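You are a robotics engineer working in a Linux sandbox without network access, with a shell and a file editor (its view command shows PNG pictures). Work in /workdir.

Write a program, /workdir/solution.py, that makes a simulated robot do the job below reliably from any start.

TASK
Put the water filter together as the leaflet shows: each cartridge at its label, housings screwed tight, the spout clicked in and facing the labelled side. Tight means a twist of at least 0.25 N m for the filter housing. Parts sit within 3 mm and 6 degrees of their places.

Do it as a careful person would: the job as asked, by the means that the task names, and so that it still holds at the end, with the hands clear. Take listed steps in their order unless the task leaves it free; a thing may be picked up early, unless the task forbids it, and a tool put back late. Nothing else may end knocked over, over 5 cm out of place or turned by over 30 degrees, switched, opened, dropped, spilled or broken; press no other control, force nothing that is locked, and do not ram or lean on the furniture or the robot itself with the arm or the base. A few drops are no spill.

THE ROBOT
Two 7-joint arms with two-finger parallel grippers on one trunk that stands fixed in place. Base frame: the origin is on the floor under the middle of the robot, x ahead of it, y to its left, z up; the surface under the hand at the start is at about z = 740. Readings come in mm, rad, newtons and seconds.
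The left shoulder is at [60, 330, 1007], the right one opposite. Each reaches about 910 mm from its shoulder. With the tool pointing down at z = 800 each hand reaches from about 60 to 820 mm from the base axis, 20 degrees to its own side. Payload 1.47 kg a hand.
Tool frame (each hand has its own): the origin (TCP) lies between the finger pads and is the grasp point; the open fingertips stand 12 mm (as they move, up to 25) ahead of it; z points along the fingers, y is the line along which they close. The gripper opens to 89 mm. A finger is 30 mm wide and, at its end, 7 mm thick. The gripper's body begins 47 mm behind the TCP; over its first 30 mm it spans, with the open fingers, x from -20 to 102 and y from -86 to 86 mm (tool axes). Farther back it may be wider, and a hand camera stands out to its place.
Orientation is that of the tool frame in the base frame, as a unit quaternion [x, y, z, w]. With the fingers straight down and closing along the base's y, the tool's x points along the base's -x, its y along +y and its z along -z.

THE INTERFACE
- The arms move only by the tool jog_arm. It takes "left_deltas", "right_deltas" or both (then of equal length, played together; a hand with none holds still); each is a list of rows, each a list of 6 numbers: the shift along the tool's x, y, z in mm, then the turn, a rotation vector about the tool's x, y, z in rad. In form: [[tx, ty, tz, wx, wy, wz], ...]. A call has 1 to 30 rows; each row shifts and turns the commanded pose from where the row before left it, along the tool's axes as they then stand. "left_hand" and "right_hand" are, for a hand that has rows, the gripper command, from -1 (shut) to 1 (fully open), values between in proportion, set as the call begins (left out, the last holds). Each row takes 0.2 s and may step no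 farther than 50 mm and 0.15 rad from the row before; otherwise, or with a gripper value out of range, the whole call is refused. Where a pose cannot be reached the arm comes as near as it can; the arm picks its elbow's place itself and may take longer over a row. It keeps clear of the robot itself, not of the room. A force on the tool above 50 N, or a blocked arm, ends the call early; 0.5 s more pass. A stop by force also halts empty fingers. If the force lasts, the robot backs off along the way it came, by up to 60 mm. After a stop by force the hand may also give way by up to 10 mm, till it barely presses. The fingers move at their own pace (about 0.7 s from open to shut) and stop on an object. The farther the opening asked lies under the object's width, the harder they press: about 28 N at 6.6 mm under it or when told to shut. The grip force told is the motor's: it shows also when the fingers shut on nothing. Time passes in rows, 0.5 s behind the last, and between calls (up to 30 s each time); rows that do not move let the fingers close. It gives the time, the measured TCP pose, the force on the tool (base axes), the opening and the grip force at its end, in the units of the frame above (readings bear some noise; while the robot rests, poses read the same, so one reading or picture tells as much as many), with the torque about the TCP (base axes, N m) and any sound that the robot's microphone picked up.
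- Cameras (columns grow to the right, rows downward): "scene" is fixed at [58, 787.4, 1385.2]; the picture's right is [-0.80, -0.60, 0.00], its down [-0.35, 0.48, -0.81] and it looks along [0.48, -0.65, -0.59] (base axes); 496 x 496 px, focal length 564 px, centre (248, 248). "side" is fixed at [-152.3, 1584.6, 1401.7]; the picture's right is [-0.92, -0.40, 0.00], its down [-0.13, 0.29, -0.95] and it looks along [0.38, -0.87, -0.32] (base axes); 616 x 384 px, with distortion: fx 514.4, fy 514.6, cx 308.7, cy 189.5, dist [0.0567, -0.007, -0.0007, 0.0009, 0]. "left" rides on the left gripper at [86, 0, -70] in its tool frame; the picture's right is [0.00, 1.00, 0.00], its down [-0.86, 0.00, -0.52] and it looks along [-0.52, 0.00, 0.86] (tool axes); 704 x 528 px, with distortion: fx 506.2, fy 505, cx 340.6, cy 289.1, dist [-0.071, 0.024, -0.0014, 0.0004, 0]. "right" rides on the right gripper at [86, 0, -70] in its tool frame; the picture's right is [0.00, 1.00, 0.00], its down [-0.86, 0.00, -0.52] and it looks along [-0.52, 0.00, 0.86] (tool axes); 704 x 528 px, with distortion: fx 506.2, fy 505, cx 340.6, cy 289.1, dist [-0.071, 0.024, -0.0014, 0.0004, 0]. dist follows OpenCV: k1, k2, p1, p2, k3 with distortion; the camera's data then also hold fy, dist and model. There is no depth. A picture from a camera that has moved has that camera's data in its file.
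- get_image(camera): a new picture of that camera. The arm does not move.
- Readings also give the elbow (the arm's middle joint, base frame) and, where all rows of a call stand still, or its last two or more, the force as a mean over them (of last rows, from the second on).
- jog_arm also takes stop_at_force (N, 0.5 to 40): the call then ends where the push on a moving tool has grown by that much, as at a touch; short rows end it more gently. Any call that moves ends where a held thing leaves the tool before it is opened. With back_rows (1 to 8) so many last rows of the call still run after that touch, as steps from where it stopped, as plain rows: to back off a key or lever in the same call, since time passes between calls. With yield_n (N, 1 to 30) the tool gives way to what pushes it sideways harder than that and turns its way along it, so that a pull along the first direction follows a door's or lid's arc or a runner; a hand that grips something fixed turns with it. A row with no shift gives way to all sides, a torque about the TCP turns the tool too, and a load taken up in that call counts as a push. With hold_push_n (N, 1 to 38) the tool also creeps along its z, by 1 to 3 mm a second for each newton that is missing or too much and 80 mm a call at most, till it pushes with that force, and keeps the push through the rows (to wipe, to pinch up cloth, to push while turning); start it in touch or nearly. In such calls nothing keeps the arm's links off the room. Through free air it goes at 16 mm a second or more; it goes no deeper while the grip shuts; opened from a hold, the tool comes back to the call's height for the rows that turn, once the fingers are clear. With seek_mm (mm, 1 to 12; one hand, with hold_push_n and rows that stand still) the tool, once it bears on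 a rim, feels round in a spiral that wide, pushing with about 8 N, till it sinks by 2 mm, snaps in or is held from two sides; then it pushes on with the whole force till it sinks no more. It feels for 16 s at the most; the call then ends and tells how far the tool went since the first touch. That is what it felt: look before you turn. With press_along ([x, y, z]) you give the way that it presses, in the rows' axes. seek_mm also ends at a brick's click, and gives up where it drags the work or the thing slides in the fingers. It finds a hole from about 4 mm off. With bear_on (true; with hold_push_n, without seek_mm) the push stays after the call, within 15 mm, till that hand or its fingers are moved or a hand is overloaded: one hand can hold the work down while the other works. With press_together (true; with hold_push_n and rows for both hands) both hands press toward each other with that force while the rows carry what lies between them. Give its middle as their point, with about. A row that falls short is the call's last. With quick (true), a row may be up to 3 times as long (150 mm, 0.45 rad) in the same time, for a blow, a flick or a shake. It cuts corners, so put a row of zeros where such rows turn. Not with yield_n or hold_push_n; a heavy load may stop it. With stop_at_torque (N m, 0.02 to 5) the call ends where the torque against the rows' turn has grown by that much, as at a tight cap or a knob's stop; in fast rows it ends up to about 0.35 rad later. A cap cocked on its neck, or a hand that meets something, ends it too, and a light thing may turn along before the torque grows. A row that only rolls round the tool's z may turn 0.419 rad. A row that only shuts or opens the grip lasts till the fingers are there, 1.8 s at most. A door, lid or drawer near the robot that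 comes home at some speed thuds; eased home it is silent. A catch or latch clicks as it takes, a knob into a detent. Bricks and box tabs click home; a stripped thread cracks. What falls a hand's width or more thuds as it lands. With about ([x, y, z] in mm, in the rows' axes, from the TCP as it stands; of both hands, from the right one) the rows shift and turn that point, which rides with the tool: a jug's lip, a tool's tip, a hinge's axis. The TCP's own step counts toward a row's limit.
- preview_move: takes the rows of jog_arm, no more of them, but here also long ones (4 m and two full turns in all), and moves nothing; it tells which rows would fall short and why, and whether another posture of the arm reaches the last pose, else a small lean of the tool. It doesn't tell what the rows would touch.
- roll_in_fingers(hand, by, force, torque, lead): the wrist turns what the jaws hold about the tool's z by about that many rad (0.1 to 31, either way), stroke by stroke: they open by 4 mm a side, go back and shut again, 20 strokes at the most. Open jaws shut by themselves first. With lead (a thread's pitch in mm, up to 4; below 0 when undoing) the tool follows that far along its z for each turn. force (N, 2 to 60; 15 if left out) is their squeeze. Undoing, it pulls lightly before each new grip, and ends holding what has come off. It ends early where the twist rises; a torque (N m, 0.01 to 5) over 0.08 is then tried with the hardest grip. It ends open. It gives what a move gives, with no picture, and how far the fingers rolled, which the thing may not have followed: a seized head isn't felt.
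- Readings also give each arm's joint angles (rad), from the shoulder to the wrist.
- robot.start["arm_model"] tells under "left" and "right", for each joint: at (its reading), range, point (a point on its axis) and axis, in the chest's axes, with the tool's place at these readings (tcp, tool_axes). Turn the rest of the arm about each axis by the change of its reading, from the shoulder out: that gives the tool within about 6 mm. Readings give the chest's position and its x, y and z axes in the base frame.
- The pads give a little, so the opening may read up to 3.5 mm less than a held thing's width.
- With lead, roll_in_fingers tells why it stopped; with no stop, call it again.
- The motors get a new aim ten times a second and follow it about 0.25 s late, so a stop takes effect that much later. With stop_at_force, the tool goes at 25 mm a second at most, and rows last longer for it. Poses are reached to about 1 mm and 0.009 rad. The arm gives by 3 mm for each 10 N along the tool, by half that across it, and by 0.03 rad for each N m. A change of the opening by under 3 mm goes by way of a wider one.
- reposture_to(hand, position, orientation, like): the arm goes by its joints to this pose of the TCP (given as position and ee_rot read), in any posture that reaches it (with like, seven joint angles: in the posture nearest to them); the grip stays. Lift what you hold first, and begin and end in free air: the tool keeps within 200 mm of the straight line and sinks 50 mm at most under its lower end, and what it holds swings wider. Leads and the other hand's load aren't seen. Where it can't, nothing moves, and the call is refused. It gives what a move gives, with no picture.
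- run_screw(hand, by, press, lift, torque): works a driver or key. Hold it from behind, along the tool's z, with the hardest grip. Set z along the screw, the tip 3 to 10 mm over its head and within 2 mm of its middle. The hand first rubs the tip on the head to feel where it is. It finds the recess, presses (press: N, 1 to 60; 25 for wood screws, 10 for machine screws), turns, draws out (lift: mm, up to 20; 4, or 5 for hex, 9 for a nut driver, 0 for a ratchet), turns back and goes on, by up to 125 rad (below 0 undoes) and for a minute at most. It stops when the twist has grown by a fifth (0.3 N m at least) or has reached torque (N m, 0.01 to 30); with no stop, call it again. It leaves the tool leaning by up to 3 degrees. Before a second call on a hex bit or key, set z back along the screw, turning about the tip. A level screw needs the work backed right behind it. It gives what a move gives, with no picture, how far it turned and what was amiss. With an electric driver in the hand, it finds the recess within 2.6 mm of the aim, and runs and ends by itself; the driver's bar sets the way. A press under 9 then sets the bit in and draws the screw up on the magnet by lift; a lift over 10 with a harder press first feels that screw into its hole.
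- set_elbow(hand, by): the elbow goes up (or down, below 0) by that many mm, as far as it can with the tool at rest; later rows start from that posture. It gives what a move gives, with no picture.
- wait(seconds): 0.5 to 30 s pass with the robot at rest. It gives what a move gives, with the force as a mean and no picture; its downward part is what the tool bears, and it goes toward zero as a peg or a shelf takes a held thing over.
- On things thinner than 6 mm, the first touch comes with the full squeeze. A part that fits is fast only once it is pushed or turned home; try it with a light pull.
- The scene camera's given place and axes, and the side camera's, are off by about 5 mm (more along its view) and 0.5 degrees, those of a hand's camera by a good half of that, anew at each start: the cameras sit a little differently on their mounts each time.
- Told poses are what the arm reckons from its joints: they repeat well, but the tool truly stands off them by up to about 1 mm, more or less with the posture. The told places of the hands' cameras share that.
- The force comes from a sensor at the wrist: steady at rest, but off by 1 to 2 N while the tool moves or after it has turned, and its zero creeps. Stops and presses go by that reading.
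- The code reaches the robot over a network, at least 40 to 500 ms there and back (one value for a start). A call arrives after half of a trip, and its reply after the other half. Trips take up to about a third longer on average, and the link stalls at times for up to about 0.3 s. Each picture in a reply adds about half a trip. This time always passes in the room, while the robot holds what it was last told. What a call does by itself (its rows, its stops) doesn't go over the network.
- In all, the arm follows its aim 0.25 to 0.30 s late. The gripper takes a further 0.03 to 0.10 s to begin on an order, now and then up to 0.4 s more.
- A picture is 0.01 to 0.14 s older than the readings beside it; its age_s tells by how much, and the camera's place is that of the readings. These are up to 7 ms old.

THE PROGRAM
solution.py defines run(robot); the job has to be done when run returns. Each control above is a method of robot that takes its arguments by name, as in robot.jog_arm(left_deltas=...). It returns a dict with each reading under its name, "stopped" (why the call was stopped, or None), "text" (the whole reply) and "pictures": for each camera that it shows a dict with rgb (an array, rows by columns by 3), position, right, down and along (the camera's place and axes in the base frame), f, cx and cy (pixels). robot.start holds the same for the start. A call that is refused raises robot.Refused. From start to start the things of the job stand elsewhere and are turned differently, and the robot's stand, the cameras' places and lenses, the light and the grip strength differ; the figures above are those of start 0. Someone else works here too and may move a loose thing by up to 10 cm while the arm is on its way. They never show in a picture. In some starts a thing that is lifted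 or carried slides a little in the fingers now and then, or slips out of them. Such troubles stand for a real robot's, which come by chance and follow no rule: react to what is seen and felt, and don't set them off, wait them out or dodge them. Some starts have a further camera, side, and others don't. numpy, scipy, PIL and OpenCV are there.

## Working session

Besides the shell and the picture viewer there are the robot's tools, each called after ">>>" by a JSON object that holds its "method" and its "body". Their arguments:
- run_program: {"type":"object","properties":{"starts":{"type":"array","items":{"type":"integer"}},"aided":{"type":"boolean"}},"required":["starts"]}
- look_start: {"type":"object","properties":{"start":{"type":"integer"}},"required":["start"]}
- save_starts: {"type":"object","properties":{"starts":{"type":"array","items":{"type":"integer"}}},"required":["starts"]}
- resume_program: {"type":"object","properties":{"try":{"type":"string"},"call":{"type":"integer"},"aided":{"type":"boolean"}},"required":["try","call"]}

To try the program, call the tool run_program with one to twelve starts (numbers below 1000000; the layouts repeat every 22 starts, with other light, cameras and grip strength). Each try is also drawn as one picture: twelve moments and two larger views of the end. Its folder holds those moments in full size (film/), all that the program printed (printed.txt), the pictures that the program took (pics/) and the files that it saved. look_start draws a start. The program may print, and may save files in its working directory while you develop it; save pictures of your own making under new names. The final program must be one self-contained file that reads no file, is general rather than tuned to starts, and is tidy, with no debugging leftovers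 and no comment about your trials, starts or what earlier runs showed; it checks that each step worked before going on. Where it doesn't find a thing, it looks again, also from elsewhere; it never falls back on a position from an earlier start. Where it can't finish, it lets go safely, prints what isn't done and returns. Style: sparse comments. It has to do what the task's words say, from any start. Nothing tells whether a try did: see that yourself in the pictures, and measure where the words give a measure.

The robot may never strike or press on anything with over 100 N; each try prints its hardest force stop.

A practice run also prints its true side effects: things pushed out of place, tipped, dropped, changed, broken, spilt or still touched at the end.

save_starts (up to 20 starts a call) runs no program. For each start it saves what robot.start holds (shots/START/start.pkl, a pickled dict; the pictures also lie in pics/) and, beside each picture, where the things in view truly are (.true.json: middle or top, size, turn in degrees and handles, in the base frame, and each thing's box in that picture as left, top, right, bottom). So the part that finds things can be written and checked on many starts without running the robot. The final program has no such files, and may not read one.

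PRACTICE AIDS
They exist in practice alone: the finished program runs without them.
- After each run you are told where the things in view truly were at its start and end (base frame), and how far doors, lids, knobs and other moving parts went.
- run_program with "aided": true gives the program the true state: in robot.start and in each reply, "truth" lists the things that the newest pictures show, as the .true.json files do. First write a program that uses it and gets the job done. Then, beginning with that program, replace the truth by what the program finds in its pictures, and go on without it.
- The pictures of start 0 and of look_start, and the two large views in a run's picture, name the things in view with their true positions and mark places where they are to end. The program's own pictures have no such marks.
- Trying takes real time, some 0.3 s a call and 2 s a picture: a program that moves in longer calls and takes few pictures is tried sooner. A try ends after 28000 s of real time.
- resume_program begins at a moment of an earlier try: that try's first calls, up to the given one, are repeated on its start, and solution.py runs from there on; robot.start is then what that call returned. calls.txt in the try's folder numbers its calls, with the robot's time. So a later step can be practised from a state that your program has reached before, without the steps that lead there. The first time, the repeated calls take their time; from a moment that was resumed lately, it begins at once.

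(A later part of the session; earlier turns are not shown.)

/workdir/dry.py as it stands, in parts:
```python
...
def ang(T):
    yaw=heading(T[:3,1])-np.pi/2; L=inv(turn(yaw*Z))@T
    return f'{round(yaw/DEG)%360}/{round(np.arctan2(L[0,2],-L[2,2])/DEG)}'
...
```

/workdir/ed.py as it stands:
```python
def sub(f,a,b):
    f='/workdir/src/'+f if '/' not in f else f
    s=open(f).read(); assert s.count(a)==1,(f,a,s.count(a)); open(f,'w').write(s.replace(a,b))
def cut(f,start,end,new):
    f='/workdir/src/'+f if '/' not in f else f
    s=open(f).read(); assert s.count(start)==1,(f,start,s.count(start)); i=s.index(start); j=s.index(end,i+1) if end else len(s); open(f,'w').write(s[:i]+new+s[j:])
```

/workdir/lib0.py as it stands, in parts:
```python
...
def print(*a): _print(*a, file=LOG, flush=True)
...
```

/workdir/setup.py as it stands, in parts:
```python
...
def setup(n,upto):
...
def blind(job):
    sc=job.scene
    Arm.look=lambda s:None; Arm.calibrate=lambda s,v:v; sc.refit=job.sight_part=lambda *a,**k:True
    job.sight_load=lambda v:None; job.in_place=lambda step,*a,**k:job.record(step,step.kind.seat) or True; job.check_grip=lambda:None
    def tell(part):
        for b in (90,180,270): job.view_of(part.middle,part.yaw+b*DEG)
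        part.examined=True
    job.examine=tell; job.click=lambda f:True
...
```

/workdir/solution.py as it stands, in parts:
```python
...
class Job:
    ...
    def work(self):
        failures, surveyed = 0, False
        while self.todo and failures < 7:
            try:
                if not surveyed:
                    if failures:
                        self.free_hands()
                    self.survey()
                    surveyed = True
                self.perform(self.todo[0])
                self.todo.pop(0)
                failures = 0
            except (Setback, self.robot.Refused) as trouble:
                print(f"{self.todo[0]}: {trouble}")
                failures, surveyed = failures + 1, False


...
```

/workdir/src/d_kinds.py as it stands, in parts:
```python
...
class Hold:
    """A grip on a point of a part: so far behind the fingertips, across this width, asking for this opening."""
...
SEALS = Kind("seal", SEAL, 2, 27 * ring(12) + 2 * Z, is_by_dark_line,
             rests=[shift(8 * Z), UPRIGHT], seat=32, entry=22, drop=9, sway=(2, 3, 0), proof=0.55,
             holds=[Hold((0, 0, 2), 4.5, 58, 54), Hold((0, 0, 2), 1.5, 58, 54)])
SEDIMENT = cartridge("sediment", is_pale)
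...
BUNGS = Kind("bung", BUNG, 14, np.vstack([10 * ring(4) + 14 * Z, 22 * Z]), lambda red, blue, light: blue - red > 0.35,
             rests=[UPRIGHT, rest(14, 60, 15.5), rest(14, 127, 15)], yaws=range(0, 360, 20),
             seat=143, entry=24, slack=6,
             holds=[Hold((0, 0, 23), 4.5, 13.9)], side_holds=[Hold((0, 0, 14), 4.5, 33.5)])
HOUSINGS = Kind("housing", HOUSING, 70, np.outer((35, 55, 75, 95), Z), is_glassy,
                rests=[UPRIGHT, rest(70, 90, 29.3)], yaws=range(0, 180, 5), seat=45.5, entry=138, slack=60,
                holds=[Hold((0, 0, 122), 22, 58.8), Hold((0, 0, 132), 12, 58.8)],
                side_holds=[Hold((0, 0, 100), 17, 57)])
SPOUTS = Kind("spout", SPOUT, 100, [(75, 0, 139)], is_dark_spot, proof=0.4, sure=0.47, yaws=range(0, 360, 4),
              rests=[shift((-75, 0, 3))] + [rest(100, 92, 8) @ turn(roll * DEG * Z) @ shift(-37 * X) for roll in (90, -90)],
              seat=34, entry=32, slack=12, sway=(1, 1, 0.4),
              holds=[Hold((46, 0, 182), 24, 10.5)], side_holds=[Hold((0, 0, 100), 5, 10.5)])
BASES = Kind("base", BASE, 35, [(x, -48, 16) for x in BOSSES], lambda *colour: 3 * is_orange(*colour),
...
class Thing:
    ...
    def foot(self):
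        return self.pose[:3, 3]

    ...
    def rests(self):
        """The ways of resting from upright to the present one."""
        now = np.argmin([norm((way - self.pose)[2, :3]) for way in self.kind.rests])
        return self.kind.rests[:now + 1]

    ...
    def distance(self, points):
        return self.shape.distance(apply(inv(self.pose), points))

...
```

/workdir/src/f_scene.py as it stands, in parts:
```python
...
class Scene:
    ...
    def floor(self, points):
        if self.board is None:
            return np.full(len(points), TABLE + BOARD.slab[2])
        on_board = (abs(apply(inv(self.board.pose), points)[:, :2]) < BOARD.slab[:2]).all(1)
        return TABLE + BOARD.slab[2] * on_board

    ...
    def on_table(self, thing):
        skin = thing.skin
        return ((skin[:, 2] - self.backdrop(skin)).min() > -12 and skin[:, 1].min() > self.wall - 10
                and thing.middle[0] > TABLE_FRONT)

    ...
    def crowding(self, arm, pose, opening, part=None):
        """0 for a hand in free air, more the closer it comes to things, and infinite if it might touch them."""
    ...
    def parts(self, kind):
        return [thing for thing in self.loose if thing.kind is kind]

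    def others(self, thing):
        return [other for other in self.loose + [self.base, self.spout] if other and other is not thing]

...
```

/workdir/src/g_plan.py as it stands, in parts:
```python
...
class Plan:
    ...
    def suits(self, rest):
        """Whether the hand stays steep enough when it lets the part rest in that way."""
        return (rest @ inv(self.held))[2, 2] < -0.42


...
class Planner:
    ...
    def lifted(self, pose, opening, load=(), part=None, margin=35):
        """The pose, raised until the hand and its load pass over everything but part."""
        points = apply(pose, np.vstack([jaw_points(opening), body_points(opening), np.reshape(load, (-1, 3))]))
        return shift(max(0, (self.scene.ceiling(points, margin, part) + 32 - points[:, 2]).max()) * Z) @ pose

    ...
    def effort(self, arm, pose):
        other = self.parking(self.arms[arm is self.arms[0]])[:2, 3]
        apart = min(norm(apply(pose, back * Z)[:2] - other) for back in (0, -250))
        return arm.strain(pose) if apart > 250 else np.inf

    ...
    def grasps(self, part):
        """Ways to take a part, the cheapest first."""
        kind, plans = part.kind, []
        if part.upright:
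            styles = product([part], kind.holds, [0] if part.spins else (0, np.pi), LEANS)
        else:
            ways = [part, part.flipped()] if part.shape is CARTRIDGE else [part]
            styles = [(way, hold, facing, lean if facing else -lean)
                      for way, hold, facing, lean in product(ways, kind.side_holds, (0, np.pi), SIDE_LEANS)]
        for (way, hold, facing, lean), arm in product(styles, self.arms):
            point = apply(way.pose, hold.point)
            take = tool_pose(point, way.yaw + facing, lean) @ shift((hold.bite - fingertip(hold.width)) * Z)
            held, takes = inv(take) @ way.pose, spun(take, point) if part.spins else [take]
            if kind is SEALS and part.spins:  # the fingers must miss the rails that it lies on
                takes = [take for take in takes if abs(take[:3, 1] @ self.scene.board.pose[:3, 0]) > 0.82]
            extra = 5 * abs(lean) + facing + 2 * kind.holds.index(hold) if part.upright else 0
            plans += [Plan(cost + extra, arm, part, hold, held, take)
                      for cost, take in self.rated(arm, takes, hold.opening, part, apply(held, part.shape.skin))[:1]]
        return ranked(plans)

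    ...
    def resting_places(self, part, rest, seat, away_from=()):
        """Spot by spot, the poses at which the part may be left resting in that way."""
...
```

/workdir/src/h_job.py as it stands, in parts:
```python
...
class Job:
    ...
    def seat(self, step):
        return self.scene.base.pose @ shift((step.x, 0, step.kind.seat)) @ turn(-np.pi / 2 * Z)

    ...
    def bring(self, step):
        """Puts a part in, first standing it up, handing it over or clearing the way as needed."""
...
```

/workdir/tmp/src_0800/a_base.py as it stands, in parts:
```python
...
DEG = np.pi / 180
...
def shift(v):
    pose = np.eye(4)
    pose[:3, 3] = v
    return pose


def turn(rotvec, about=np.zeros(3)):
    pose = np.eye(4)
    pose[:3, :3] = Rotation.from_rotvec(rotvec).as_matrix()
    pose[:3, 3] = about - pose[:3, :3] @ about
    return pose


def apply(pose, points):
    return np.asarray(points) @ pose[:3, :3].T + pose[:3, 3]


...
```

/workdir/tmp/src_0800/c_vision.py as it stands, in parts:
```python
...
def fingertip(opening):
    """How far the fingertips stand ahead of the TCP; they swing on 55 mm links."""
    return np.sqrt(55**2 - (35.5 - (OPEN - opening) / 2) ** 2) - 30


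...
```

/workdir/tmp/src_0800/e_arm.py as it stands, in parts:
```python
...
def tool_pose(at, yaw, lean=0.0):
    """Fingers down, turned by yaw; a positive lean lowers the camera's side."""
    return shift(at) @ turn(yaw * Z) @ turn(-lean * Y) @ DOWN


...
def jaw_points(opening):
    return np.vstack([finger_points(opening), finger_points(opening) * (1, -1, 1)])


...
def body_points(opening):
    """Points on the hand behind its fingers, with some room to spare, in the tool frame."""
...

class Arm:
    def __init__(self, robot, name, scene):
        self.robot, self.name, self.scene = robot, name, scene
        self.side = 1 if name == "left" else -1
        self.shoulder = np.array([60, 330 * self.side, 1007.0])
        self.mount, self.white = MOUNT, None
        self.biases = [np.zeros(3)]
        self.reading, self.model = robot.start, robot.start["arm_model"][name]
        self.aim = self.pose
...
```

```bash
cd /workdir && cat > tmp/b.py <<'EOF'
from ed import *
sub('g_plan.py','''        """Whether the hand stays steep enough when it lets the part rest in that way."""
        return (rest @ inv(self.held))[2, 2] < -0.42
''','''        """Whether the hand stays steep enough, and off the floor, when it lets the part rest in that way."""
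        tool = rest @ inv(self.held)
        return tool[2, 2] < -0.42 and apply(tool, hand_points(self.hold.opening))[:, 2].min() > 0
''')
sub('g_plan.py','np.vstack([jaw_points(opening), body_points(opening), np.reshape','np.vstack([hand_points(opening), np.reshape')
sub('e_arm.py','''class Arm:''','''def hand_points(opening):
    return np.vstack([jaw_points(opening), body_points(opening)])


class Arm:''')
EOF
./py tmp/b.py; cat > cover.py <<'EOF'
"""coverage of recovery plans: one part dropped at random"""
from setup import *
kind={'c':SEDIMENT,'b':BUNGS,'h':HOUSINGS,'s':SPOUTS,'r':SEALS}[sys.argv[1]]
for n in range(int(sys.argv[2]),int(sys.argv[3])):
    rng=np.random.default_rng(n); lay=int(rng.integers(22))
    upto={SEDIMENT:3,BUNGS:8,HOUSINGS:11,SPOUTS:12,SEALS:2}[kind]
    r,job,sc=setup(lay,upto); blind(job); part=sc.parts(kind)[0]; by=sc.base.foot[1]
    while True:
        p=np.array([rng.uniform(300,760),by+rng.uniform(-400,400),0.]); p[2]=sc.floor(p[None])[0]
        pose=shift(p)@turn(rng.uniform(0,6.3)*Z)@kind.rests[rng.integers(1,len(kind.rests))]
        sk=apply(pose,kind.shape.skin)
        if sc.on_table(replace(part,pose=pose)) and min(o.distance(sk).min() for o in sc.others(part))>2: break
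    part.pose=pose; out=[]; op=job.pick; gap=min(o.distance(sk).min() for o in sc.others(part))
    def pick(plan):
        out.append(f"{plan.part.kind.name[:3]}{'' if plan.part.upright else '~'}:{plan.arm.name[0]}{plan.cost:.0f}({ang(plan.take)}>{ang(plan.give)})"); op(plan)
    job.pick=pick; t0=time.time(); head=f'{n} L{lay} at {p[0]:.0f},{p[1]-by:.0f} yaw {part.yaw/DEG:.0f} r{len(part.rests)-1} gap {gap:.0f}'; r.notes=set()
    try: job.bring(job.steps[upto])
    except Setback as e: out.append('FAIL '+str(e))
    print(head,*out,*r.notes,f'{time.time()-t0:.0f}s',flush=True)
EOF
(./py cover.py s 0 14 > tmp/d1.txt 2>&1 &  (./py dry.py 14; ./py cover.py b 0 14) > tmp/d2.txt 2>&1; wait); cat tmp/d1.txt tmp/d2.txt
```

```text
0 L18 at 424,-367 yaw 6 r2 gap 175 FAIL no spout is in reach 15s
1 L10 at 737,-285 yaw -18 r2 gap 61 FAIL no spout is in reach 15s
2 L18 at 437,251 yaw 33 r1 gap 98 FAIL no spout is in reach 0s
3 L17 at 409,241 yaw -150 r1 gap 147 FAIL no spout is in reach 6s
4 L15 at 535,381 yaw 29 r2 gap 204 FAIL no spout is in reach 8s
5 L14 at 325,-93 yaw 147 r1 gap 113 FAIL no spout is in reach 23s
6 L9 at 458,-105 yaw 135 r2 gap 57 FAIL no spout is in reach 25s
7 L20 at 713,221 yaw 81 r2 gap 14 FAIL no spout is in reach 15s
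8 L15 at 349,-17 yaw 87 r1 gap 151 FAIL no spout is in reach 21s
9 L9 at 432,83 yaw -79 r2 gap 60 FAIL no spout is in reach 0s
10 L17 at 396,263 yaw 54 r2 gap 144 FAIL no spout is in reach 6s
11 L2 at 368,343 yaw 25 r2 gap 204 FAIL no spout is in reach 7s
12 L13 at 712,287 yaw 1 r1 gap 84 FAIL no spout is in reach 8s
13 L19 at 693,249 yaw 94 r2 gap 17 FAIL no spout is in reach 14s
14 65.0 13 sea:l2 sea:l2 sea:r3 sed:l0 car:l0 min:l1 bun:l1 bun:l1 bun~:l0(192/16>120/16) bun~:l1(120/-32>300/35) bun~:l1(120/32>270/-28) bun:l1 hou~:r4(179/10>270/10) hou~:r1(270/-38>240/52) hou:l0 hou:r2 hou:r2 spo:r1 | wall 119 rep 2 cpu 67
0 L18 at 424,-367 yaw 6 r2 gap 108 hou:r0(75/0>240/0) bun~:r1(186/32>120/-35) bun~:r2(120/32>105/-28) bun:r1(315/-4>210/-4) 19s
1 L10 at 737,-285 yaw -18 r2 gap 16 FAIL no bung is in reach 0s
2 L18 at 437,251 yaw 33 r1 gap 128 bun~:l4(213/14>135/-46) bun:l1(195/4>150/4) 5s
3 L17 at 409,241 yaw -150 r1 gap 145 bun~:l0(210/22>240/22) bun~:l3(240/-32>120/28) bun:l2(165/4>165/4) 10s
4 L15 at 535,381 yaw 29 r2 gap 210 bun~:l0(209/32>120/-35) bun~:l1(120/32>270/-28) bun:l1(195/0>150/0) 12s
5 L14 at 672,12 yaw 103 r2 gap 14 FAIL no bung is in reach 0s
6 L9 at 458,-105 yaw 135 r2 gap 70 bun~:r1(315/32>150/-35) bun~:r1(330/-26>255/34) bun:r1(225/0>210/0) 19s
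7 L20 at 713,221 yaw 81 r2 gap 83 bun~:l1(261/26>120/-41) bun~:l1(300/-32>195/28) bun:l1(195/0>150/0) 12s
8 L15 at 754,-145 yaw -75 r1 gap 94 FAIL no bung is in reach 0s
9 L9 at 432,83 yaw -79 r2 gap 96 bun~:r3(101/8>180/-59) bun~:r2(180/20>180/-40) bun:r1(240/0>210/0) 10s
10 L17 at 396,263 yaw 54 r2 gap 168 bun~:l1(234/32>90/-35) bun~:l3(90/32>75/-28) bun:l2(165/4>165/4) 10s
11 L2 at 368,343 yaw 25 r2 gap 242 bun~:l1(205/26>240/-41) bun~:l2(240/32>105/-28) bun:l2(60/-4>150/-4) 11s
12 L13 at 736,-249 yaw 65 r1 gap 28 FAIL no bung is in reach 0s
13 L19 at 693,249 yaw 94 r2 gap 94 bun~:l1(94/-32>300/35) bun~:l1(120/32>120/-28) bun:l1(195/0>150/0) 10s
```

```bash
cd /workdir && cat > tmp/a.py <<'EOF'
from setup import *
for lay in (2,21,7):
  r,job,sc=setup(lay,12); blind(job)
  st=job.steps[12]; P=job.planner; seat=job.seat(st); part=sc.parts(SPOUTS)[0]; hold=SPOUTS.side_holds[0]
  for ri in (1,2):
    way=replace(part,pose=SPOUTS.rests[ri])
    for facing,lean in product((0,np.pi),np.array([26,38,50])*DEG):
        take=tool_pose(apply(way.pose,hold.point),way.yaw+facing,lean if facing else -lean)@shift((hold.bite-fingertip(hold.width))*Z)
        held=inv(take)@way.pose; pl=Plan(0,None,part,hold,held,take)
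        own=way.distance(apply(take,body_points(hold.opening))).min()
        row=[]
        for g in next(P.resting_places(part,SPOUTS.rests[0],seat))[::2]:
            give=g@inv(held); row.append('/'.join(f'{P.effort(a,give):.0f}' for a in job.arms)+f'|{sc.crowding(job.arms[1],give,hold.opening,part):.0f}')
        print(lay,ri,round(facing),round(lean/DEG),pl.suits(SPOUTS.rests[0]),f'own {own:.0f} low {apply(take,hand_points(hold.opening))[:,2].min():.0f}',*[x.replace('inf','-') for x in row])
EOF
./py tmp/a.py
```

```text
2 1 0 26 False own 43 low -3 -/0|0 -/0|- -/-|0 -/-|1 -/-|- 1/-|- 0/-|-
2 1 0 38 True own 32 low -5 -/0|0 -/0|0 -/-|0 -/-|2 -/-|- 1/-|- 0/1|-
2 1 0 50 True own 19 low -7 -/0|0 -/0|0 -/-|0 -/-|- -/-|- 1/-|- 0/0|-
2 1 3 26 False own 18 low -3 -/0|0 -/0|- -/-|0 -/-|1 -/-|- 1/-|- 0/-|-
2 1 3 38 True own 5 low -10 -/0|0 -/0|0 -/-|0 -/-|2 -/-|- 1/-|- 0/1|-
2 1 3 50 True own -1 low -35 -/0|0 -/0|0 -/-|0 -/-|- -/-|- 1/-|- 0/0|-
2 2 0 26 False own 43 low -3 0/-|- -/0|- -/0|- 0/-|1 -/-|0 -/0|0 -/0|0
2 2 0 38 True own 32 low -5 0/1|- -/0|- -/0|- 0/-|2 -/-|0 -/0|0 -/0|0
2 2 0 50 True own 19 low -7 0/0|- -/0|- -/0|- 1/-|- -/-|0 -/1|0 -/0|0
2 2 3 26 False own 18 low -3 0/-|- -/0|- -/0|- 0/-|1 -/-|0 -/1|0 -/0|0
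2 2 3 38 True own 5 low -10 0/1|- -/0|- -/0|- 0/-|2 -/-|0 -/1|0 -/0|0
2 2 3 50 True own -1 low -35 0/0|- -/0|- -/0|- 1/-|- -/-|0 -/1|0 -/0|0
21 1 0 26 False own 43 low -3 -/0|0 -/0|- -/-|0 -/-|1 -/-|- 0/-|- 0/-|-
21 1 0 38 True own 32 low -5 -/0|0 -/0|0 -/-|0 -/-|2 -/-|- 0/-|- 0/-|-
21 1 0 50 True own 19 low -7 -/0|0 -/0|0 -/-|0 -/-|- -/-|- 0/-|- 0/-|-
21 1 3 26 False own 18 low -3 -/0|0 -/0|- -/-|0 -/-|1 -/-|- 0/-|- 0/-|-
21 1 3 38 True own 5 low -10 -/0|0 -/0|0 -/-|0 -/-|2 -/-|- 0/-|- 0/-|-
21 1 3 50 True own -1 low -35 -/0|0 -/0|0 -/-|0 -/-|- -/-|- 0/-|- 0/-|-
21 2 0 26 False own 43 low -3 0/-|- -/-|- -/0|- -/0|1 -/-|0 -/-|0 -/0|0
21 2 0 38 True own 32 low -5 0/-|- 1/2|- -/0|- 2/1|2 -/-|0 -/-|0 -/0|0
21 2 0 50 True own 19 low -7 0/-|- -/1|- -/0|- -/2|- -/-|0 -/-|0 -/0|0
21 2 3 26 False own 18 low -3 0/-|- -/-|- -/0|- -/1|1 -/-|0 -/-|0 -/0|0
21 2 3 38 True own 5 low -10 0/-|- 2/2|- -/0|- 2/1|2 -/-|0 -/-|0 -/0|0
21 2 3 50 True own -1 low -35 0/-|- -/1|- -/0|- -/2|- -/-|0 -/-|0 -/0|0
7 1 0 26 False own 43 low -3 -/0|0 -/0|- -/-|0 -/-|1 -/-|- 2/-|- 0/1|-
7 1 0 38 True own 32 low -5 -/0|0 -/0|0 -/-|0 -/-|2 -/-|- 2/-|- 0/0|-
7 1 0 50 True own 19 low -7 -/0|0 -/0|0 -/2|0 -/-|- -/-|- 2/-|- 0/0|-
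7 1 3 26 False own 18 low -3 -/0|0 -/0|- -/-|0 -/-|1 -/-|- 2/-|- 0/1|-
7 1 3 38 True own 5 low -10 -/0|0 -/0|0 -/-|0 -/-|2 -/-|- 2/-|- 0/0|-
7 1 3 50 True own -1 low -35 -/0|0 -/0|0 -/3|0 -/-|- -/-|- 2/-|- 0/0|-
7 2 0 26 False own 43 low -3 0/1|- -/0|- -/0|- 0/-|1 -/-|0 -/0|0 -/0|0
7 2 0 38 True own 32 low -5 0/0|- -/0|- -/0|- 0/-|2 -/-|0 -/0|0 -/0|0
7 2 0 50 True own 19 low -7 0/0|- -/0|- -/0|- 0/-|- -/-|0 -/1|0 -/0|0
7 2 3 26 False own 18 low -3 0/1|- -/0|- -/0|- 0/-|1 -/-|0 -/0|0 -/0|0
7 2 3 38 True own 5 low -10 0/0|- -/0|- -/0|- 0/-|2 -/-|0 -/0|0 -/0|0
7 2 3 50 True own -1 low -35 0/0|- -/0|- -/0|- 0/-|- -/-|0 -/1|0 -/0|0
```

```bash
cd /workdir && sed -i 's/side_holds=\[Hold((0, 0, 100), 5, 10.5)\]/side_holds=[Hold((0, 0, 85), -3, 10.5)]/' src/d_kinds.py && (./py cover.py s 0 7 > tmp/d1.txt 2>&1 &  ./py cover.py s 7 14 > tmp/d2.txt 2>&1; wait); cat tmp/d1.txt tmp/d2.txt
```

```text
0 L18 at 424,-367 yaw 6 r2 gap 175 spo~:r6(186/32>180/-60) spo:r2(270/-16>180/-16) LIMITr1 FLIP 7s
1 L10 at 737,-285 yaw -18 r2 gap 61 spo~:r1(162/-4>120/-4) spo~:r5(120/32>240/-60) spo:r4(330/8>180/8) 9s
2 L18 at 437,251 yaw 33 r1 gap 98 spo~:l3(213/8>150/8) spo~:r2(150/32>285/-60) spo:r1(195/-8>180/-8) 25s
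3 L17 at 409,241 yaw -150 r1 gap 147 spo~:l1(210/16>150/16) spo~:r1(330/32>285/-60) spo:r0(195/-4>180/-4) 18s
4 L15 at 535,381 yaw 29 r2 gap 204 spo~:l3(209/32>180/-60) spo:r2(270/-12>180/-12) 7s
5 L14 at 325,-93 yaw 147 r1 gap 113 spo~:r1(327/32>285/-60) spo:r0(195/-4>180/-4) 7s
6 L9 at 458,-105 yaw 135 r2 gap 57 spo~:r7(135/-38>0/54) spo:r2(270/-12>180/-12) 7s
7 L20 at 713,221 yaw 81 r2 gap 14 spo~:l7(81/-38>0/54) spo:r2(270/-16>180/-16) 9s
8 L15 at 349,-17 yaw 87 r1 gap 151 spo~:r1(267/32>285/-60) spo:r0(195/-4>180/-4) 9s
9 L9 at 432,83 yaw -79 r2 gap 60 spo~:r2(281/-2>120/-2) spo~:r1(300/14>240/14) spo~:l6(60/-38>0/54) spo:r2(270/-12>180/-12) 18s
10 L17 at 396,263 yaw 54 r2 gap 144 spo~:l2(234/20>180/20) spo~:l3(180/32>180/-60) spo:r2(270/-12>180/-12) 12s
11 L2 at 368,343 yaw 25 r2 gap 204 spo~:l3(205/32>180/-60) spo:r1(270/-8>180/-8) 7s
12 L13 at 712,287 yaw 1 r1 gap 84 spo~:l1(181/8>150/8) spo~:r1(150/32>285/-60) spo:r0(195/0>180/0) 24s
13 L19 at 693,249 yaw 94 r2 gap 17 spo~:l5(94/-38>0/54) spo:r2(270/-12>180/-12) 9s
```

```bash
cd /workdir && cat > tmp/b.py <<'EOF'
from ed import *
sub('d_kinds.py','Hold((0, 0, 85), -3, 10.5)','Hold((0, 0, 85), 5, 10.5)')
sub('d_kinds.py','''proof=0.55,
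             holds=[Hold((0, 0, 2), 4.5, 58, 54), Hold((0, 0, 2), 1.5, 58, 54)])''','''proof=0.55,
             holds=[Hold((0, 0, 2), 4.5, 58, 54)])''')
sub('g_plan.py','''            held, takes = inv(take)''','''            sunk = self.scene.floor([point])[0] + 0.5 - apply(take, jaw_points(hold.width))[:, 2].min()
            take = shift(max(0, sunk) * Z) @ take
            held, takes = inv(take)''')
EOF
./py tmp/b.py; (./py cover.py s 0 4 > tmp/d1.txt 2>&1 &  ./py cover.py r 0 8 > tmp/d2.txt 2>&1; wait); cat tmp/d1.txt tmp/d2.txt; ./mk; sed -i 's/failures < 7/failures < 3/' solution.py
```

```text
0 L18 at 424,-367 yaw 6 r2 gap 175 spo~:r9(186/32>180/-60) spo:r2(270/-16>180/-16) FLIP LIMITr1 6s
1 L10 at 737,-285 yaw -18 r2 gap 61 spo~:r3(162/-4>90/-4) spo~:r7(270/-32>60/60) spo:r4(330/8>180/8) 10s
2 L18 at 437,251 yaw 33 r1 gap 98 FAIL no spout is in reach 0s
3 L17 at 409,241 yaw -150 r1 gap 147 spo~:l5(210/10>150/10) spo~:r3(150/-38>105/54) spo:r0(195/-4>180/-4) 16s
0 L18 at 424,-367 yaw 6 r0 gap 95 sea:r3(171/12>315/12) 1s
1 L10 at 443,-61 yaw -61 r0 gap 73 sea:l4(359/8>225/8) 1s
2 L18 at 437,251 yaw 33 r0 gap 33 FAIL no seal is in reach 1s
3 L17 at 343,-53 yaw -187 r0 gap 127 sea:r1(203/8>225/8) 1s
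4 L15 at 535,381 yaw 29 r0 gap 17 sea:l2(149/4>225/4) 1s
5 L14 at 672,12 yaw -257 r0 gap 2 sea:l1(178/0>75/0) 1s
6 L9 at 458,-105 yaw -225 r0 gap 56 sea:r2(330/0>225/0) 1s
7 L20 at 713,221 yaw 81 r0 gap 69 sea:l0(201/0>225/0) 1s
```

```bash
cd /workdir && cat > tmp/b.py <<'EOF'
from ed import *
sub('g_plan.py','''            sunk = self.scene.floor([point])[0] + 0.5 - apply''','''            sunk = self.scene.floor([point])[0] + 0.5 - apply''')
sub('g_plan.py','if kind is SEALS and part.spins:  #','if kind is SEALS and part.spins and sunk < 0:  #')
EOF
./py tmp/b.py; ./mk; sed -i 's/failures < 7/failures < 3/' solution.py
```

```text
(no output)
```

>>> {"method": "run_program", "body": {"starts": [36,35,24,28,41,43], "aided": true}}

```text
start 36: the program ran to its end; ended at 1166 s after 478 calls; force stops 0; side effects: none; picture: runs/019_start36/film.png
truly, at the start (base frame, mm): housing seal middle [718.0, 165.0, 758.0], turned -90.0 degrees; sediment cartridge middle [536.0, 337.0, 800.0], turned -38.0 degrees; cartridge bung middle [475.0, 541.0, 755.0], turned 66.0 degrees; housing seal middle [718.0, 65.0, 758.0], turned -90.0 degrees; carbon cartridge middle [682.0, 363.0, 800.0], turned 144.0 degrees; cartridge bung middle [696.0, 233.0, 763.0], turned 102.0 degrees; housing seal middle [718.0, -35.0, 758.0], turned -90.0 degrees; mineral cartridge middle [400.0, 334.0, 792.0], turned -136.0 degrees; cartridge bung middle [410.0, 412.0, 754.0], turned -168.0 degrees; filter housing middle [372.0, -215.0, 769.0], turned 89.0 degrees; filter housing middle [514.0, -323.0, 820.0], turned -10.0 degrees; filter housing middle [668.0, -145.0, 820.0], turned -178.0 degrees; filter spout middle [710.0, -248.0, 852.0], turned -160.0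 degrees; filter base middle [593.0, 65.0, 783.0], turned -90.0 degrees; prep board middle [613.0, 65.0, 757.0], turned -90.0 degrees
truly, at the end (base frame, mm): housing seal middle [593.0, 175.0, 783.0], turned -94.0 degrees; sediment cartridge middle [594.0, 175.0, 851.0], turned -24.0 degrees; cartridge bung middle [593.0, 90.0, 907.0], turned 6.0 degrees; housing seal middle [593.0, 90.0, 783.0], turned 160.0 degrees; carbon cartridge middle [593.0, 90.0, 851.0], turned 68.0 degrees; cartridge bung middle [594.0, 175.0, 907.0], turned 102.0 degrees; housing seal middle [593.0, 5.0, 783.0], turned -21.0 degrees; mineral cartridge middle [593.0, 5.0, 851.0], turned 119.0 degrees; cartridge bung middle [593.0, 5.0, 907.0], turned -143.0 degrees; filter housing middle [593.0, 175.0, 857.0], turned 98.0 degrees; filter housing middle [593.0, 90.0, 857.0], turned 116.0 degrees; filter housing middle [593.0, 5.0, 857.0], turned -127.0 degrees; filter spout middle [557.0, -60.0, 883.0], turned -90.0 degrees; filter base middle [593.0, 65.0, 783.0], turned -90.0 degrees; prep board middle [613.0, 65.0, 757.0], turned -90.0 degrees; leaflet middle [883.0, 65.0, 873.0], turned -90.0 degrees
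The filter is assembled.
t 1166 cpu 294 calls 478 wall 99

start 35: the program ran to its end; ended at 1156 s after 415 calls; force stops 0; side effects: none; picture: runs/019_start35/film.png
truly, at the start (base frame, mm): housing seal middle [718.0, 115.0, 758.0], turned -90.0 degrees; sediment cartridge middle [526.0, 399.0, 800.0], turned -25.0 degrees; cartridge bung middle [651.0, 355.0, 763.0], turned 72.0 degrees; housing seal middle [718.0, 15.0, 758.0], turned -90.0 degrees; carbon cartridge middle [484.0, 520.0, 792.0], turned 133.0 degrees; cartridge bung middle [708.0, 242.0, 763.0], turned -123.0 degrees; housing seal middle [718.0, -85.0, 758.0], turned -90.0 degrees; mineral cartridge middle [478.0, 230.0, 800.0], turned 135.0 degrees; cartridge bung middle [440.0, 326.0, 756.0], turned -16.0 degrees; filter housing middle [494.0, -208.0, 820.0], turned -11.0 degrees; filter housing middle [557.0, -364.0, 820.0], turned 79.0 degrees; filter housing middle [618.0, -220.0, 820.0], turned -5.0 degrees; filter spout middle [710.0, -298.0, 852.0], turned -160.0 degrees; filter base middle [593.0, 15.0, 783.0], turned -90.0 degrees; prep board middle [613.0, 15.0, 757.0], turned -90.0 degrees
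truly, at the end (base frame, mm): housing seal middle [593.0, 124.0, 783.0], turned 175.0 degrees; sediment cartridge middle [593.0, 125.0, 851.0], turned -9.0 degrees; cartridge bung middle [593.0, 124.0, 907.0], turned 57.0 degrees; housing seal middle [593.0, -45.0, 783.0], turned 177.0 degrees; carbon cartridge middle [593.0, 39.0, 851.0], turned 28.0 degrees; cartridge bung middle [593.0, 39.0, 907.0], turned -153.0 degrees; housing seal middle [592.0, 40.0, 783.0], turned -81.0 degrees; mineral cartridge middle [593.0, -45.0, 851.0], turned 60.0 degrees; cartridge bung middle [593.0, -45.0, 907.0], turned 85.0 degrees; filter housing middle [593.0, 40.0, 857.0], turned 84.0 degrees; filter housing middle [593.0, 125.0, 857.0], turned 56.0 degrees; filter housing middle [593.0, -45.0, 857.0], turned 104.0 degrees; filter spout middle [557.0, -110.0, 883.0], turned -90.0 degrees; filter base middle [593.0, 15.0, 783.0], turned -90.0 degrees; prep board middle [613.0, 15.0, 757.0], turned -90.0 degrees; leaflet middle [883.0, 15.0, 873.0], turned -90.0 degrees
The filter is assembled.
t 1156 cpu 177 calls 415 wall 111

start 24: the program ran to its end; ended at 916 s after 354 calls; force stops 0; side effects: none; picture: runs/019_start24/film.png
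truly, at the start (base frame, mm): housing seal middle [718.0, 115.0, 758.0], turned -90.0 degrees; sediment cartridge middle [486.0, 403.0, 800.0], turned -4.0 degrees; cartridge bung middle [501.0, 29.0, 763.0], turned 131.0 degrees; housing seal middle [718.0, 15.0, 758.0], turned -90.0 degrees; carbon cartridge middle [591.0, 523.0, 792.0], turned -77.0 degrees; cartridge bung middle [751.0, 255.0, 763.0], turned -27.0 degrees; housing seal middle [718.0, -85.0, 758.0], turned -90.0 degrees; mineral cartridge middle [409.0, 224.0, 792.0], turned 170.0 degrees; cartridge bung middle [551.0, 396.0, 763.0], turned -7.0 degrees; filter housing middle [477.0, -108.0, 820.0], turned -113.0 degrees; filter housing middle [527.0, -343.0, 820.0], turned -179.0 degrees; filter housing middle [605.0, -228.0, 820.0], turned -153.0 degrees; filter spout middle [710.0, -298.0, 852.0], turned -160.0 degrees; filter base middle [593.0, 15.0, 783.0], turned -90.0 degrees; prep board middle [613.0, 15.0, 757.0], turned -90.0 degrees
truly, at the end (base frame, mm): housing seal middle [593.0, 125.0, 783.0], turned 171.0 degrees; sediment cartridge middle [593.0, 125.0, 851.0], turned -19.0 degrees; cartridge bung middle [592.0, -44.0, 907.0], turned 27.0 degrees; housing seal middle [593.0, -44.0, 783.0], turned 162.0 degrees; carbon cartridge middle [593.0, 40.0, 851.0], turned -167.0 degrees; cartridge bung middle [593.0, 40.0, 907.0], turned -72.0 degrees; housing seal middle [593.0, 40.0, 783.0], turned -84.0 degrees; mineral cartridge middle [593.0, -45.0, 851.0], turned 80.0 degrees; cartridge bung middle [593.0, 125.0, 907.0], turned -37.0 degrees; filter housing middle [593.0, 125.0, 857.0], turned -46.0 degrees; filter housing middle [593.0, 40.0, 857.0], turned 171.0 degrees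; filter housing middle [593.0, -45.0, 857.0], turned -149.0 degrees; filter spout middle [557.0, -110.0, 883.0], turned -90.0 degrees; filter base middle [593.0, 15.0, 783.0], turned -90.0 degrees; prep board middle [613.0, 15.0, 757.0], turned -90.0 degrees; leaflet middle [883.0, 15.0, 873.0], turned -90.0 degrees
The filter is assembled.
t 916 cpu 224 calls 354 wall 121

start 28: the program ran to its end; ended at 1092 s after 420 calls; force stops 0; side effects: none; picture: runs/019_start28/film.png
truly, at the start (base frame, mm): housing seal middle [718.0, 165.0, 758.0], turned -90.0 degrees; sediment cartridge middle [366.0, 362.0, 760.0], turned 89.0 degrees; cartridge bung middle [647.0, 445.0, 763.0], turned 179.0 degrees; housing seal middle [718.0, 65.0, 758.0], turned -90.0 degrees; carbon cartridge middle [350.0, 432.0, 792.0], turned -77.0 degrees; cartridge bung middle [349.0, 73.0, 755.0], turned -46.0 degrees; housing seal middle [718.0, -35.0, 758.0], turned -90.0 degrees; mineral cartridge middle [595.0, 293.0, 800.0], turned -141.0 degrees; cartridge bung middle [535.0, 467.0, 763.0], turned 76.0 degrees; filter housing middle [497.0, -236.0, 820.0], turned 89.0 degrees; filter housing middle [625.0, -293.0, 820.0], turned -173.0 degrees; filter housing middle [643.0, -165.0, 820.0], turned -90.0 degrees; filter spout middle [710.0, -248.0, 852.0], turned -160.0 degrees; filter base middle [593.0, 65.0, 783.0], turned -90.0 degrees; prep board middle [613.0, 65.0, 757.0], turned -90.0 degrees
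truly, at the end (base frame, mm): housing seal middle [592.0, 175.0, 783.0], turned -174.0 degrees; sediment cartridge middle [593.0, 175.0, 851.0], turned 137.0 degrees; cartridge bung middle [593.0, 175.0, 907.0], turned 149.0 degrees; housing seal middle [592.0, 90.0, 783.0], turned 156.0 degrees; carbon cartridge middle [593.0, 90.0, 851.0], turned -167.0 degrees; cartridge bung middle [593.0, 5.0, 907.0], turned -76.0 degrees; housing seal middle [593.0, 5.0, 783.0], turned -20.0 degrees; mineral cartridge middle [593.0, 5.0, 851.0], turned 99.0 degrees; cartridge bung middle [593.0, 89.0, 907.0], turned 31.0 degrees; filter housing middle [593.0, 90.0, 857.0], turned -163.0 degrees; filter housing middle [593.0, 5.0, 857.0], turned -160.0 degrees; filter housing middle [592.0, 175.0, 857.0], turned -107.0 degrees; filter spout middle [557.0, -60.0, 883.0], turned -90.0 degrees; filter base middle [593.0, 65.0, 783.0], turned -90.0 degrees; prep board middle [613.0, 65.0, 757.0], turned -90.0 degrees; leaflet middle [883.0, 65.0, 873.0], turned -90.0 degrees
housing at place 3: the right arm did not get where it was sent (stopped in row 15 (right hand): the held thing left the tool; the commanded pose is now the measured one)
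The filter is assembled.
t 1092 cpu 220 calls 420 wall 109

start 41: the program ran to its end; ended at 1614 s after 626 calls; force stops 0; side effects: none; picture: runs/019_start41/film.png
truly, at the start (base frame, mm): housing seal middle [718.0, 165.0, 758.0], turned -90.0 degrees; sediment cartridge middle [366.0, 326.0, 760.0], turned -99.0 degrees; cartridge bung middle [463.0, 380.0, 763.0], turned 98.0 degrees; housing seal middle [718.0, 65.0, 758.0], turned -90.0 degrees; carbon cartridge middle [465.0, 464.0, 800.0], turned -30.0 degrees; cartridge bung middle [576.0, 470.0, 763.0], turned 119.0 degrees; housing seal middle [718.0, -35.0, 758.0], turned -90.0 degrees; mineral cartridge middle [495.0, 178.0, 800.0], turned 30.0 degrees; cartridge bung middle [697.0, 440.0, 763.0], turned -34.0 degrees; filter housing middle [527.0, -198.0, 820.0], turned 56.0 degrees; filter housing middle [613.0, -294.0, 820.0], turned 104.0 degrees; filter housing middle [643.0, -165.0, 820.0], turned -90.0 degrees; filter spout middle [710.0, -248.0, 852.0], turned -160.0 degrees; filter base middle [593.0, 65.0, 783.0], turned -90.0 degrees; prep board middle [613.0, 65.0, 757.0], turned -90.0 degrees
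truly, at the end (base frame, mm): housing seal middle [593.0, 175.0, 783.0], turned -125.0 degrees; sediment cartridge middle [593.0, 175.0, 851.0], turned 175.0 degrees; cartridge bung middle [593.0, 90.0, 907.0], turned 68.0 degrees; housing seal middle [593.0, 90.0, 783.0], turned 175.0 degrees; carbon cartridge middle [593.0, 90.0, 851.0], turned -120.0 degrees; cartridge bung middle [592.0, 175.0, 907.0], turned 85.0 degrees; housing seal middle [593.0, 5.0, 783.0], turned -20.0 degrees; mineral cartridge middle [594.0, 5.0, 851.0], turned -180.0 degrees; cartridge bung middle [594.0, 5.0, 907.0], turned 112.0 degrees; filter housing middle [593.0, 175.0, 857.0], turned 12.0 degrees; filter housing middle [593.0, 90.0, 857.0], turned 81.0 degrees; filter housing middle [593.0, 5.0, 857.0], turned 32.0 degrees; filter spout middle [557.0, -60.0, 883.0], turned -90.0 degrees; filter base middle [593.0, 65.0, 783.0], turned -90.0 degrees; prep board middle [613.0, 65.0, 757.0], turned -90.0 degrees; leaflet middle [883.0, 65.0, 873.0], turned -90.0 degrees
sediment cartridge at place 1: the left arm did not get where it was sent (stopped in row 11 (left hand): the held thing left the tool; the commanded pose is now the measured one)
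mineral cartridge at place 3: the right arm did not get where it was sent (stopped in row 6 (right hand): the held thing left the tool; the commanded pose is now the measured one)
bung at place 1: the left arm did not get where it was sent (stopped in row 8 (left hand): the held thing left the tool; the commanded pose is now the measured one)
housing at place 1: the left arm did not get where it was sent (stopped in row 9 (left hand): the held thing left the tool; the commanded pose is now the measured one)
The filter is assembled.
t 1614 cpu 359 calls 626 wall 87

start 43: the program ran to its end; ended at 949 s after 372 calls; force stops 0; side effects: none; picture: runs/019_start43/film.png
truly, at the start (base frame, mm): housing seal middle [718.0, 265.0, 758.0], turned -90.0 degrees; sediment cartridge middle [587.0, 497.0, 800.0], turned -32.0 degrees; cartridge bung middle [595.0, 592.0, 763.0], turned 115.0 degrees; housing seal middle [718.0, 165.0, 758.0], turned -90.0 degrees; carbon cartridge middle [526.0, 682.0, 792.0], turned 60.0 degrees; cartridge bung middle [360.0, 266.0, 755.0], turned 55.0 degrees; housing seal middle [718.0, 65.0, 758.0], turned -90.0 degrees; mineral cartridge middle [374.0, 412.0, 760.0], turned -92.0 degrees; cartridge bung middle [527.0, 526.0, 763.0], turned -180.0 degrees; filter housing middle [536.0, -93.0, 820.0], turned -91.0 degrees; filter housing middle [618.0, -177.0, 820.0], turned -109.0 degrees; filter housing middle [643.0, -65.0, 820.0], turned -90.0 degrees; filter spout middle [710.0, -148.0, 852.0], turned -160.0 degrees; filter base middle [593.0, 165.0, 783.0], turned -90.0 degrees; prep board middle [613.0, 165.0, 757.0], turned -90.0 degrees
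truly, at the end (base frame, mm): housing seal middle [593.0, 275.0, 783.0], turned 176.0 degrees; sediment cartridge middle [593.0, 276.0, 851.0], turned -32.0 degrees; cartridge bung middle [593.0, 276.0, 907.0], turned 85.0 degrees; housing seal middle [593.0, 190.0, 783.0], turned -24.0 degrees; carbon cartridge middle [593.0, 190.0, 851.0], turned -46.0 degrees; cartridge bung middle [593.0, 105.0, 907.0], turned 40.0 degrees; housing seal middle [593.0, 105.0, 783.0], turned -38.0 degrees; mineral cartridge middle [593.0, 105.0, 851.0], turned 91.0 degrees; cartridge bung middle [593.0, 190.0, 907.0], turned 136.0 degrees; filter housing middle [593.0, 106.0, 857.0], turned -27.0 degrees; filter housing middle [593.0, 191.0, 857.0], turned -13.0 degrees; filter housing middle [593.0, 276.0, 857.0], turned -159.0 degrees; filter spout middle [557.0, 40.0, 883.0], turned -90.0 degrees; filter base middle [593.0, 166.0, 783.0], turned -90.0 degrees; prep board middle [613.0, 165.0, 757.0], turned -90.0 degrees; leaflet middle [883.0, 165.0, 873.0], turned -90.0 degrees
The filter is assembled.
t 949 cpu 166 calls 372 wall 85
```

```bash
cd /workdir; for r in 36 35 24 28 41 43; do echo == $r; ./lg 019_start$r 0 9999 190 | grep -E "SETBACK|heard|REFUSED| NO |preview|cpu|room [0-6]|left the tool" | cut -c1-170; done
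```

```text
== 36
27 cpu survey 139
287 cpu perform 26
374 cpu perform 52
469 r [543.1,-59.6,965.4] op 9.1 F [-3.6,-1.0,-0.5] M [0 -25 2.] STOP5 heard: snap 
== 35
28 cpu survey 61
405 r [543.9,-110.2,964.9] op 9.2 F [-3.4,-0.6,-0.4] M [1 -26 -4.] stopped in row 16 (right hand): the force on the tool change heard: snap 
== 24
28 cpu survey 131
344 r [549.0,-109.0,964.7] op 9.2 F [-3.8,-1.2,-0.9] M [4 -17 -2.] stopped in row 17 (right hand): the force on the tool change heard: snap 
== 28
27 cpu survey 97
318 r [603.7,-85.5,1073.6] op 0.0 F [0.5,-0.4,-2.1] M [9 7 1.] stopped in row 15 (right hand): the held thing left the tool heard: thud 
318 SETBACK the right arm did not get where it was sent (stopped in row 15 (right hand): the held thing left the tool; the commanded pose is now the measured one) ['inser
319 SETBACK the housing is not properly in the fingers ['set_down:1475','travel:1284','check_grip:1435']
410 r [543.5,-59.7,964.9] op 9.7 F [-3.2,2.9,-1.7] M [-8 -23 7.] stopped in row 16 (right hand): the force on the tool change heard: snap 
== 41
26 cpu survey 101
107 l [376.5,274.8,918.6] op 0.0 F [0.2,0.2,-0.3] M [-3 5 -1.] stopped in row 11 (left hand): the held thing left the tool; heard: thud 
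107 SETBACK the left arm did not get where it was sent (stopped in row 11 (left hand): the held thing left the tool; the commanded pose is now the measured one) ['set_dow
108 SETBACK the sediment cartridge is not properly in the fingers ['set_down:1475','travel:1284','check_grip:1435']
134 cpu survey 50
219 r [494.6,178.8,890.4] op 0.0 F [0.1,0.0,-0.1] M [1 1 -1.] stopped in row 6 (right hand): the held thing left the tool; 
219 SETBACK the right arm did not get where it was sent (stopped in row 6 (right hand): the held thing left the tool; the commanded pose is now the measured one) ['insert
220 SETBACK the mineral cartridge is not properly in the fingers ['set_down:1475','travel:1284','check_grip:1435']
280 l [629.9,268.9,929.2] op 0.0 F [0.4,0.7,-0.9] M [-8 8 -1.] stopped in row 8 (left hand): the held thing left the tool; 
280 SETBACK the left arm did not get where it was sent (stopped in row 8 (left hand): the held thing left the tool; the commanded pose is now the measured one) ['insert:1
281 SETBACK the bung is not properly in the fingers ['set_down:1475','travel:1284','check_grip:1435']
457 l [507.1,95.1,1029.8] op 0.0 F [0.1,0.9,0.3] M [-10 1 1.] stopped in row 9 (left hand): the held thing left the tool; 
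457 SETBACK the left arm did not get where it was sent (stopped in row 9 (left hand): the held thing left the tool; the commanded pose is now the measured one) ['insert:1
457 cpu perform 26
458 SETBACK the housing is not properly in the fingers ['set_down:1475','travel:1284','check_grip:1435']
616 r [547.1,-59.1,963.9] op 9.2 F [-3.3,-1.6,-0.4] M [-1 -11 -1.] stopped in row 17 (right hand): the force on the tool change heard: snap 
== 43
28 cpu survey 61
362 r [545.8,40.4,965.8] op 9.4 F [-3.3,-2.0,-0.1] M [3 -14 -7.] stopped in row 16 (right hand): the force on the tool change heard: snap 
```

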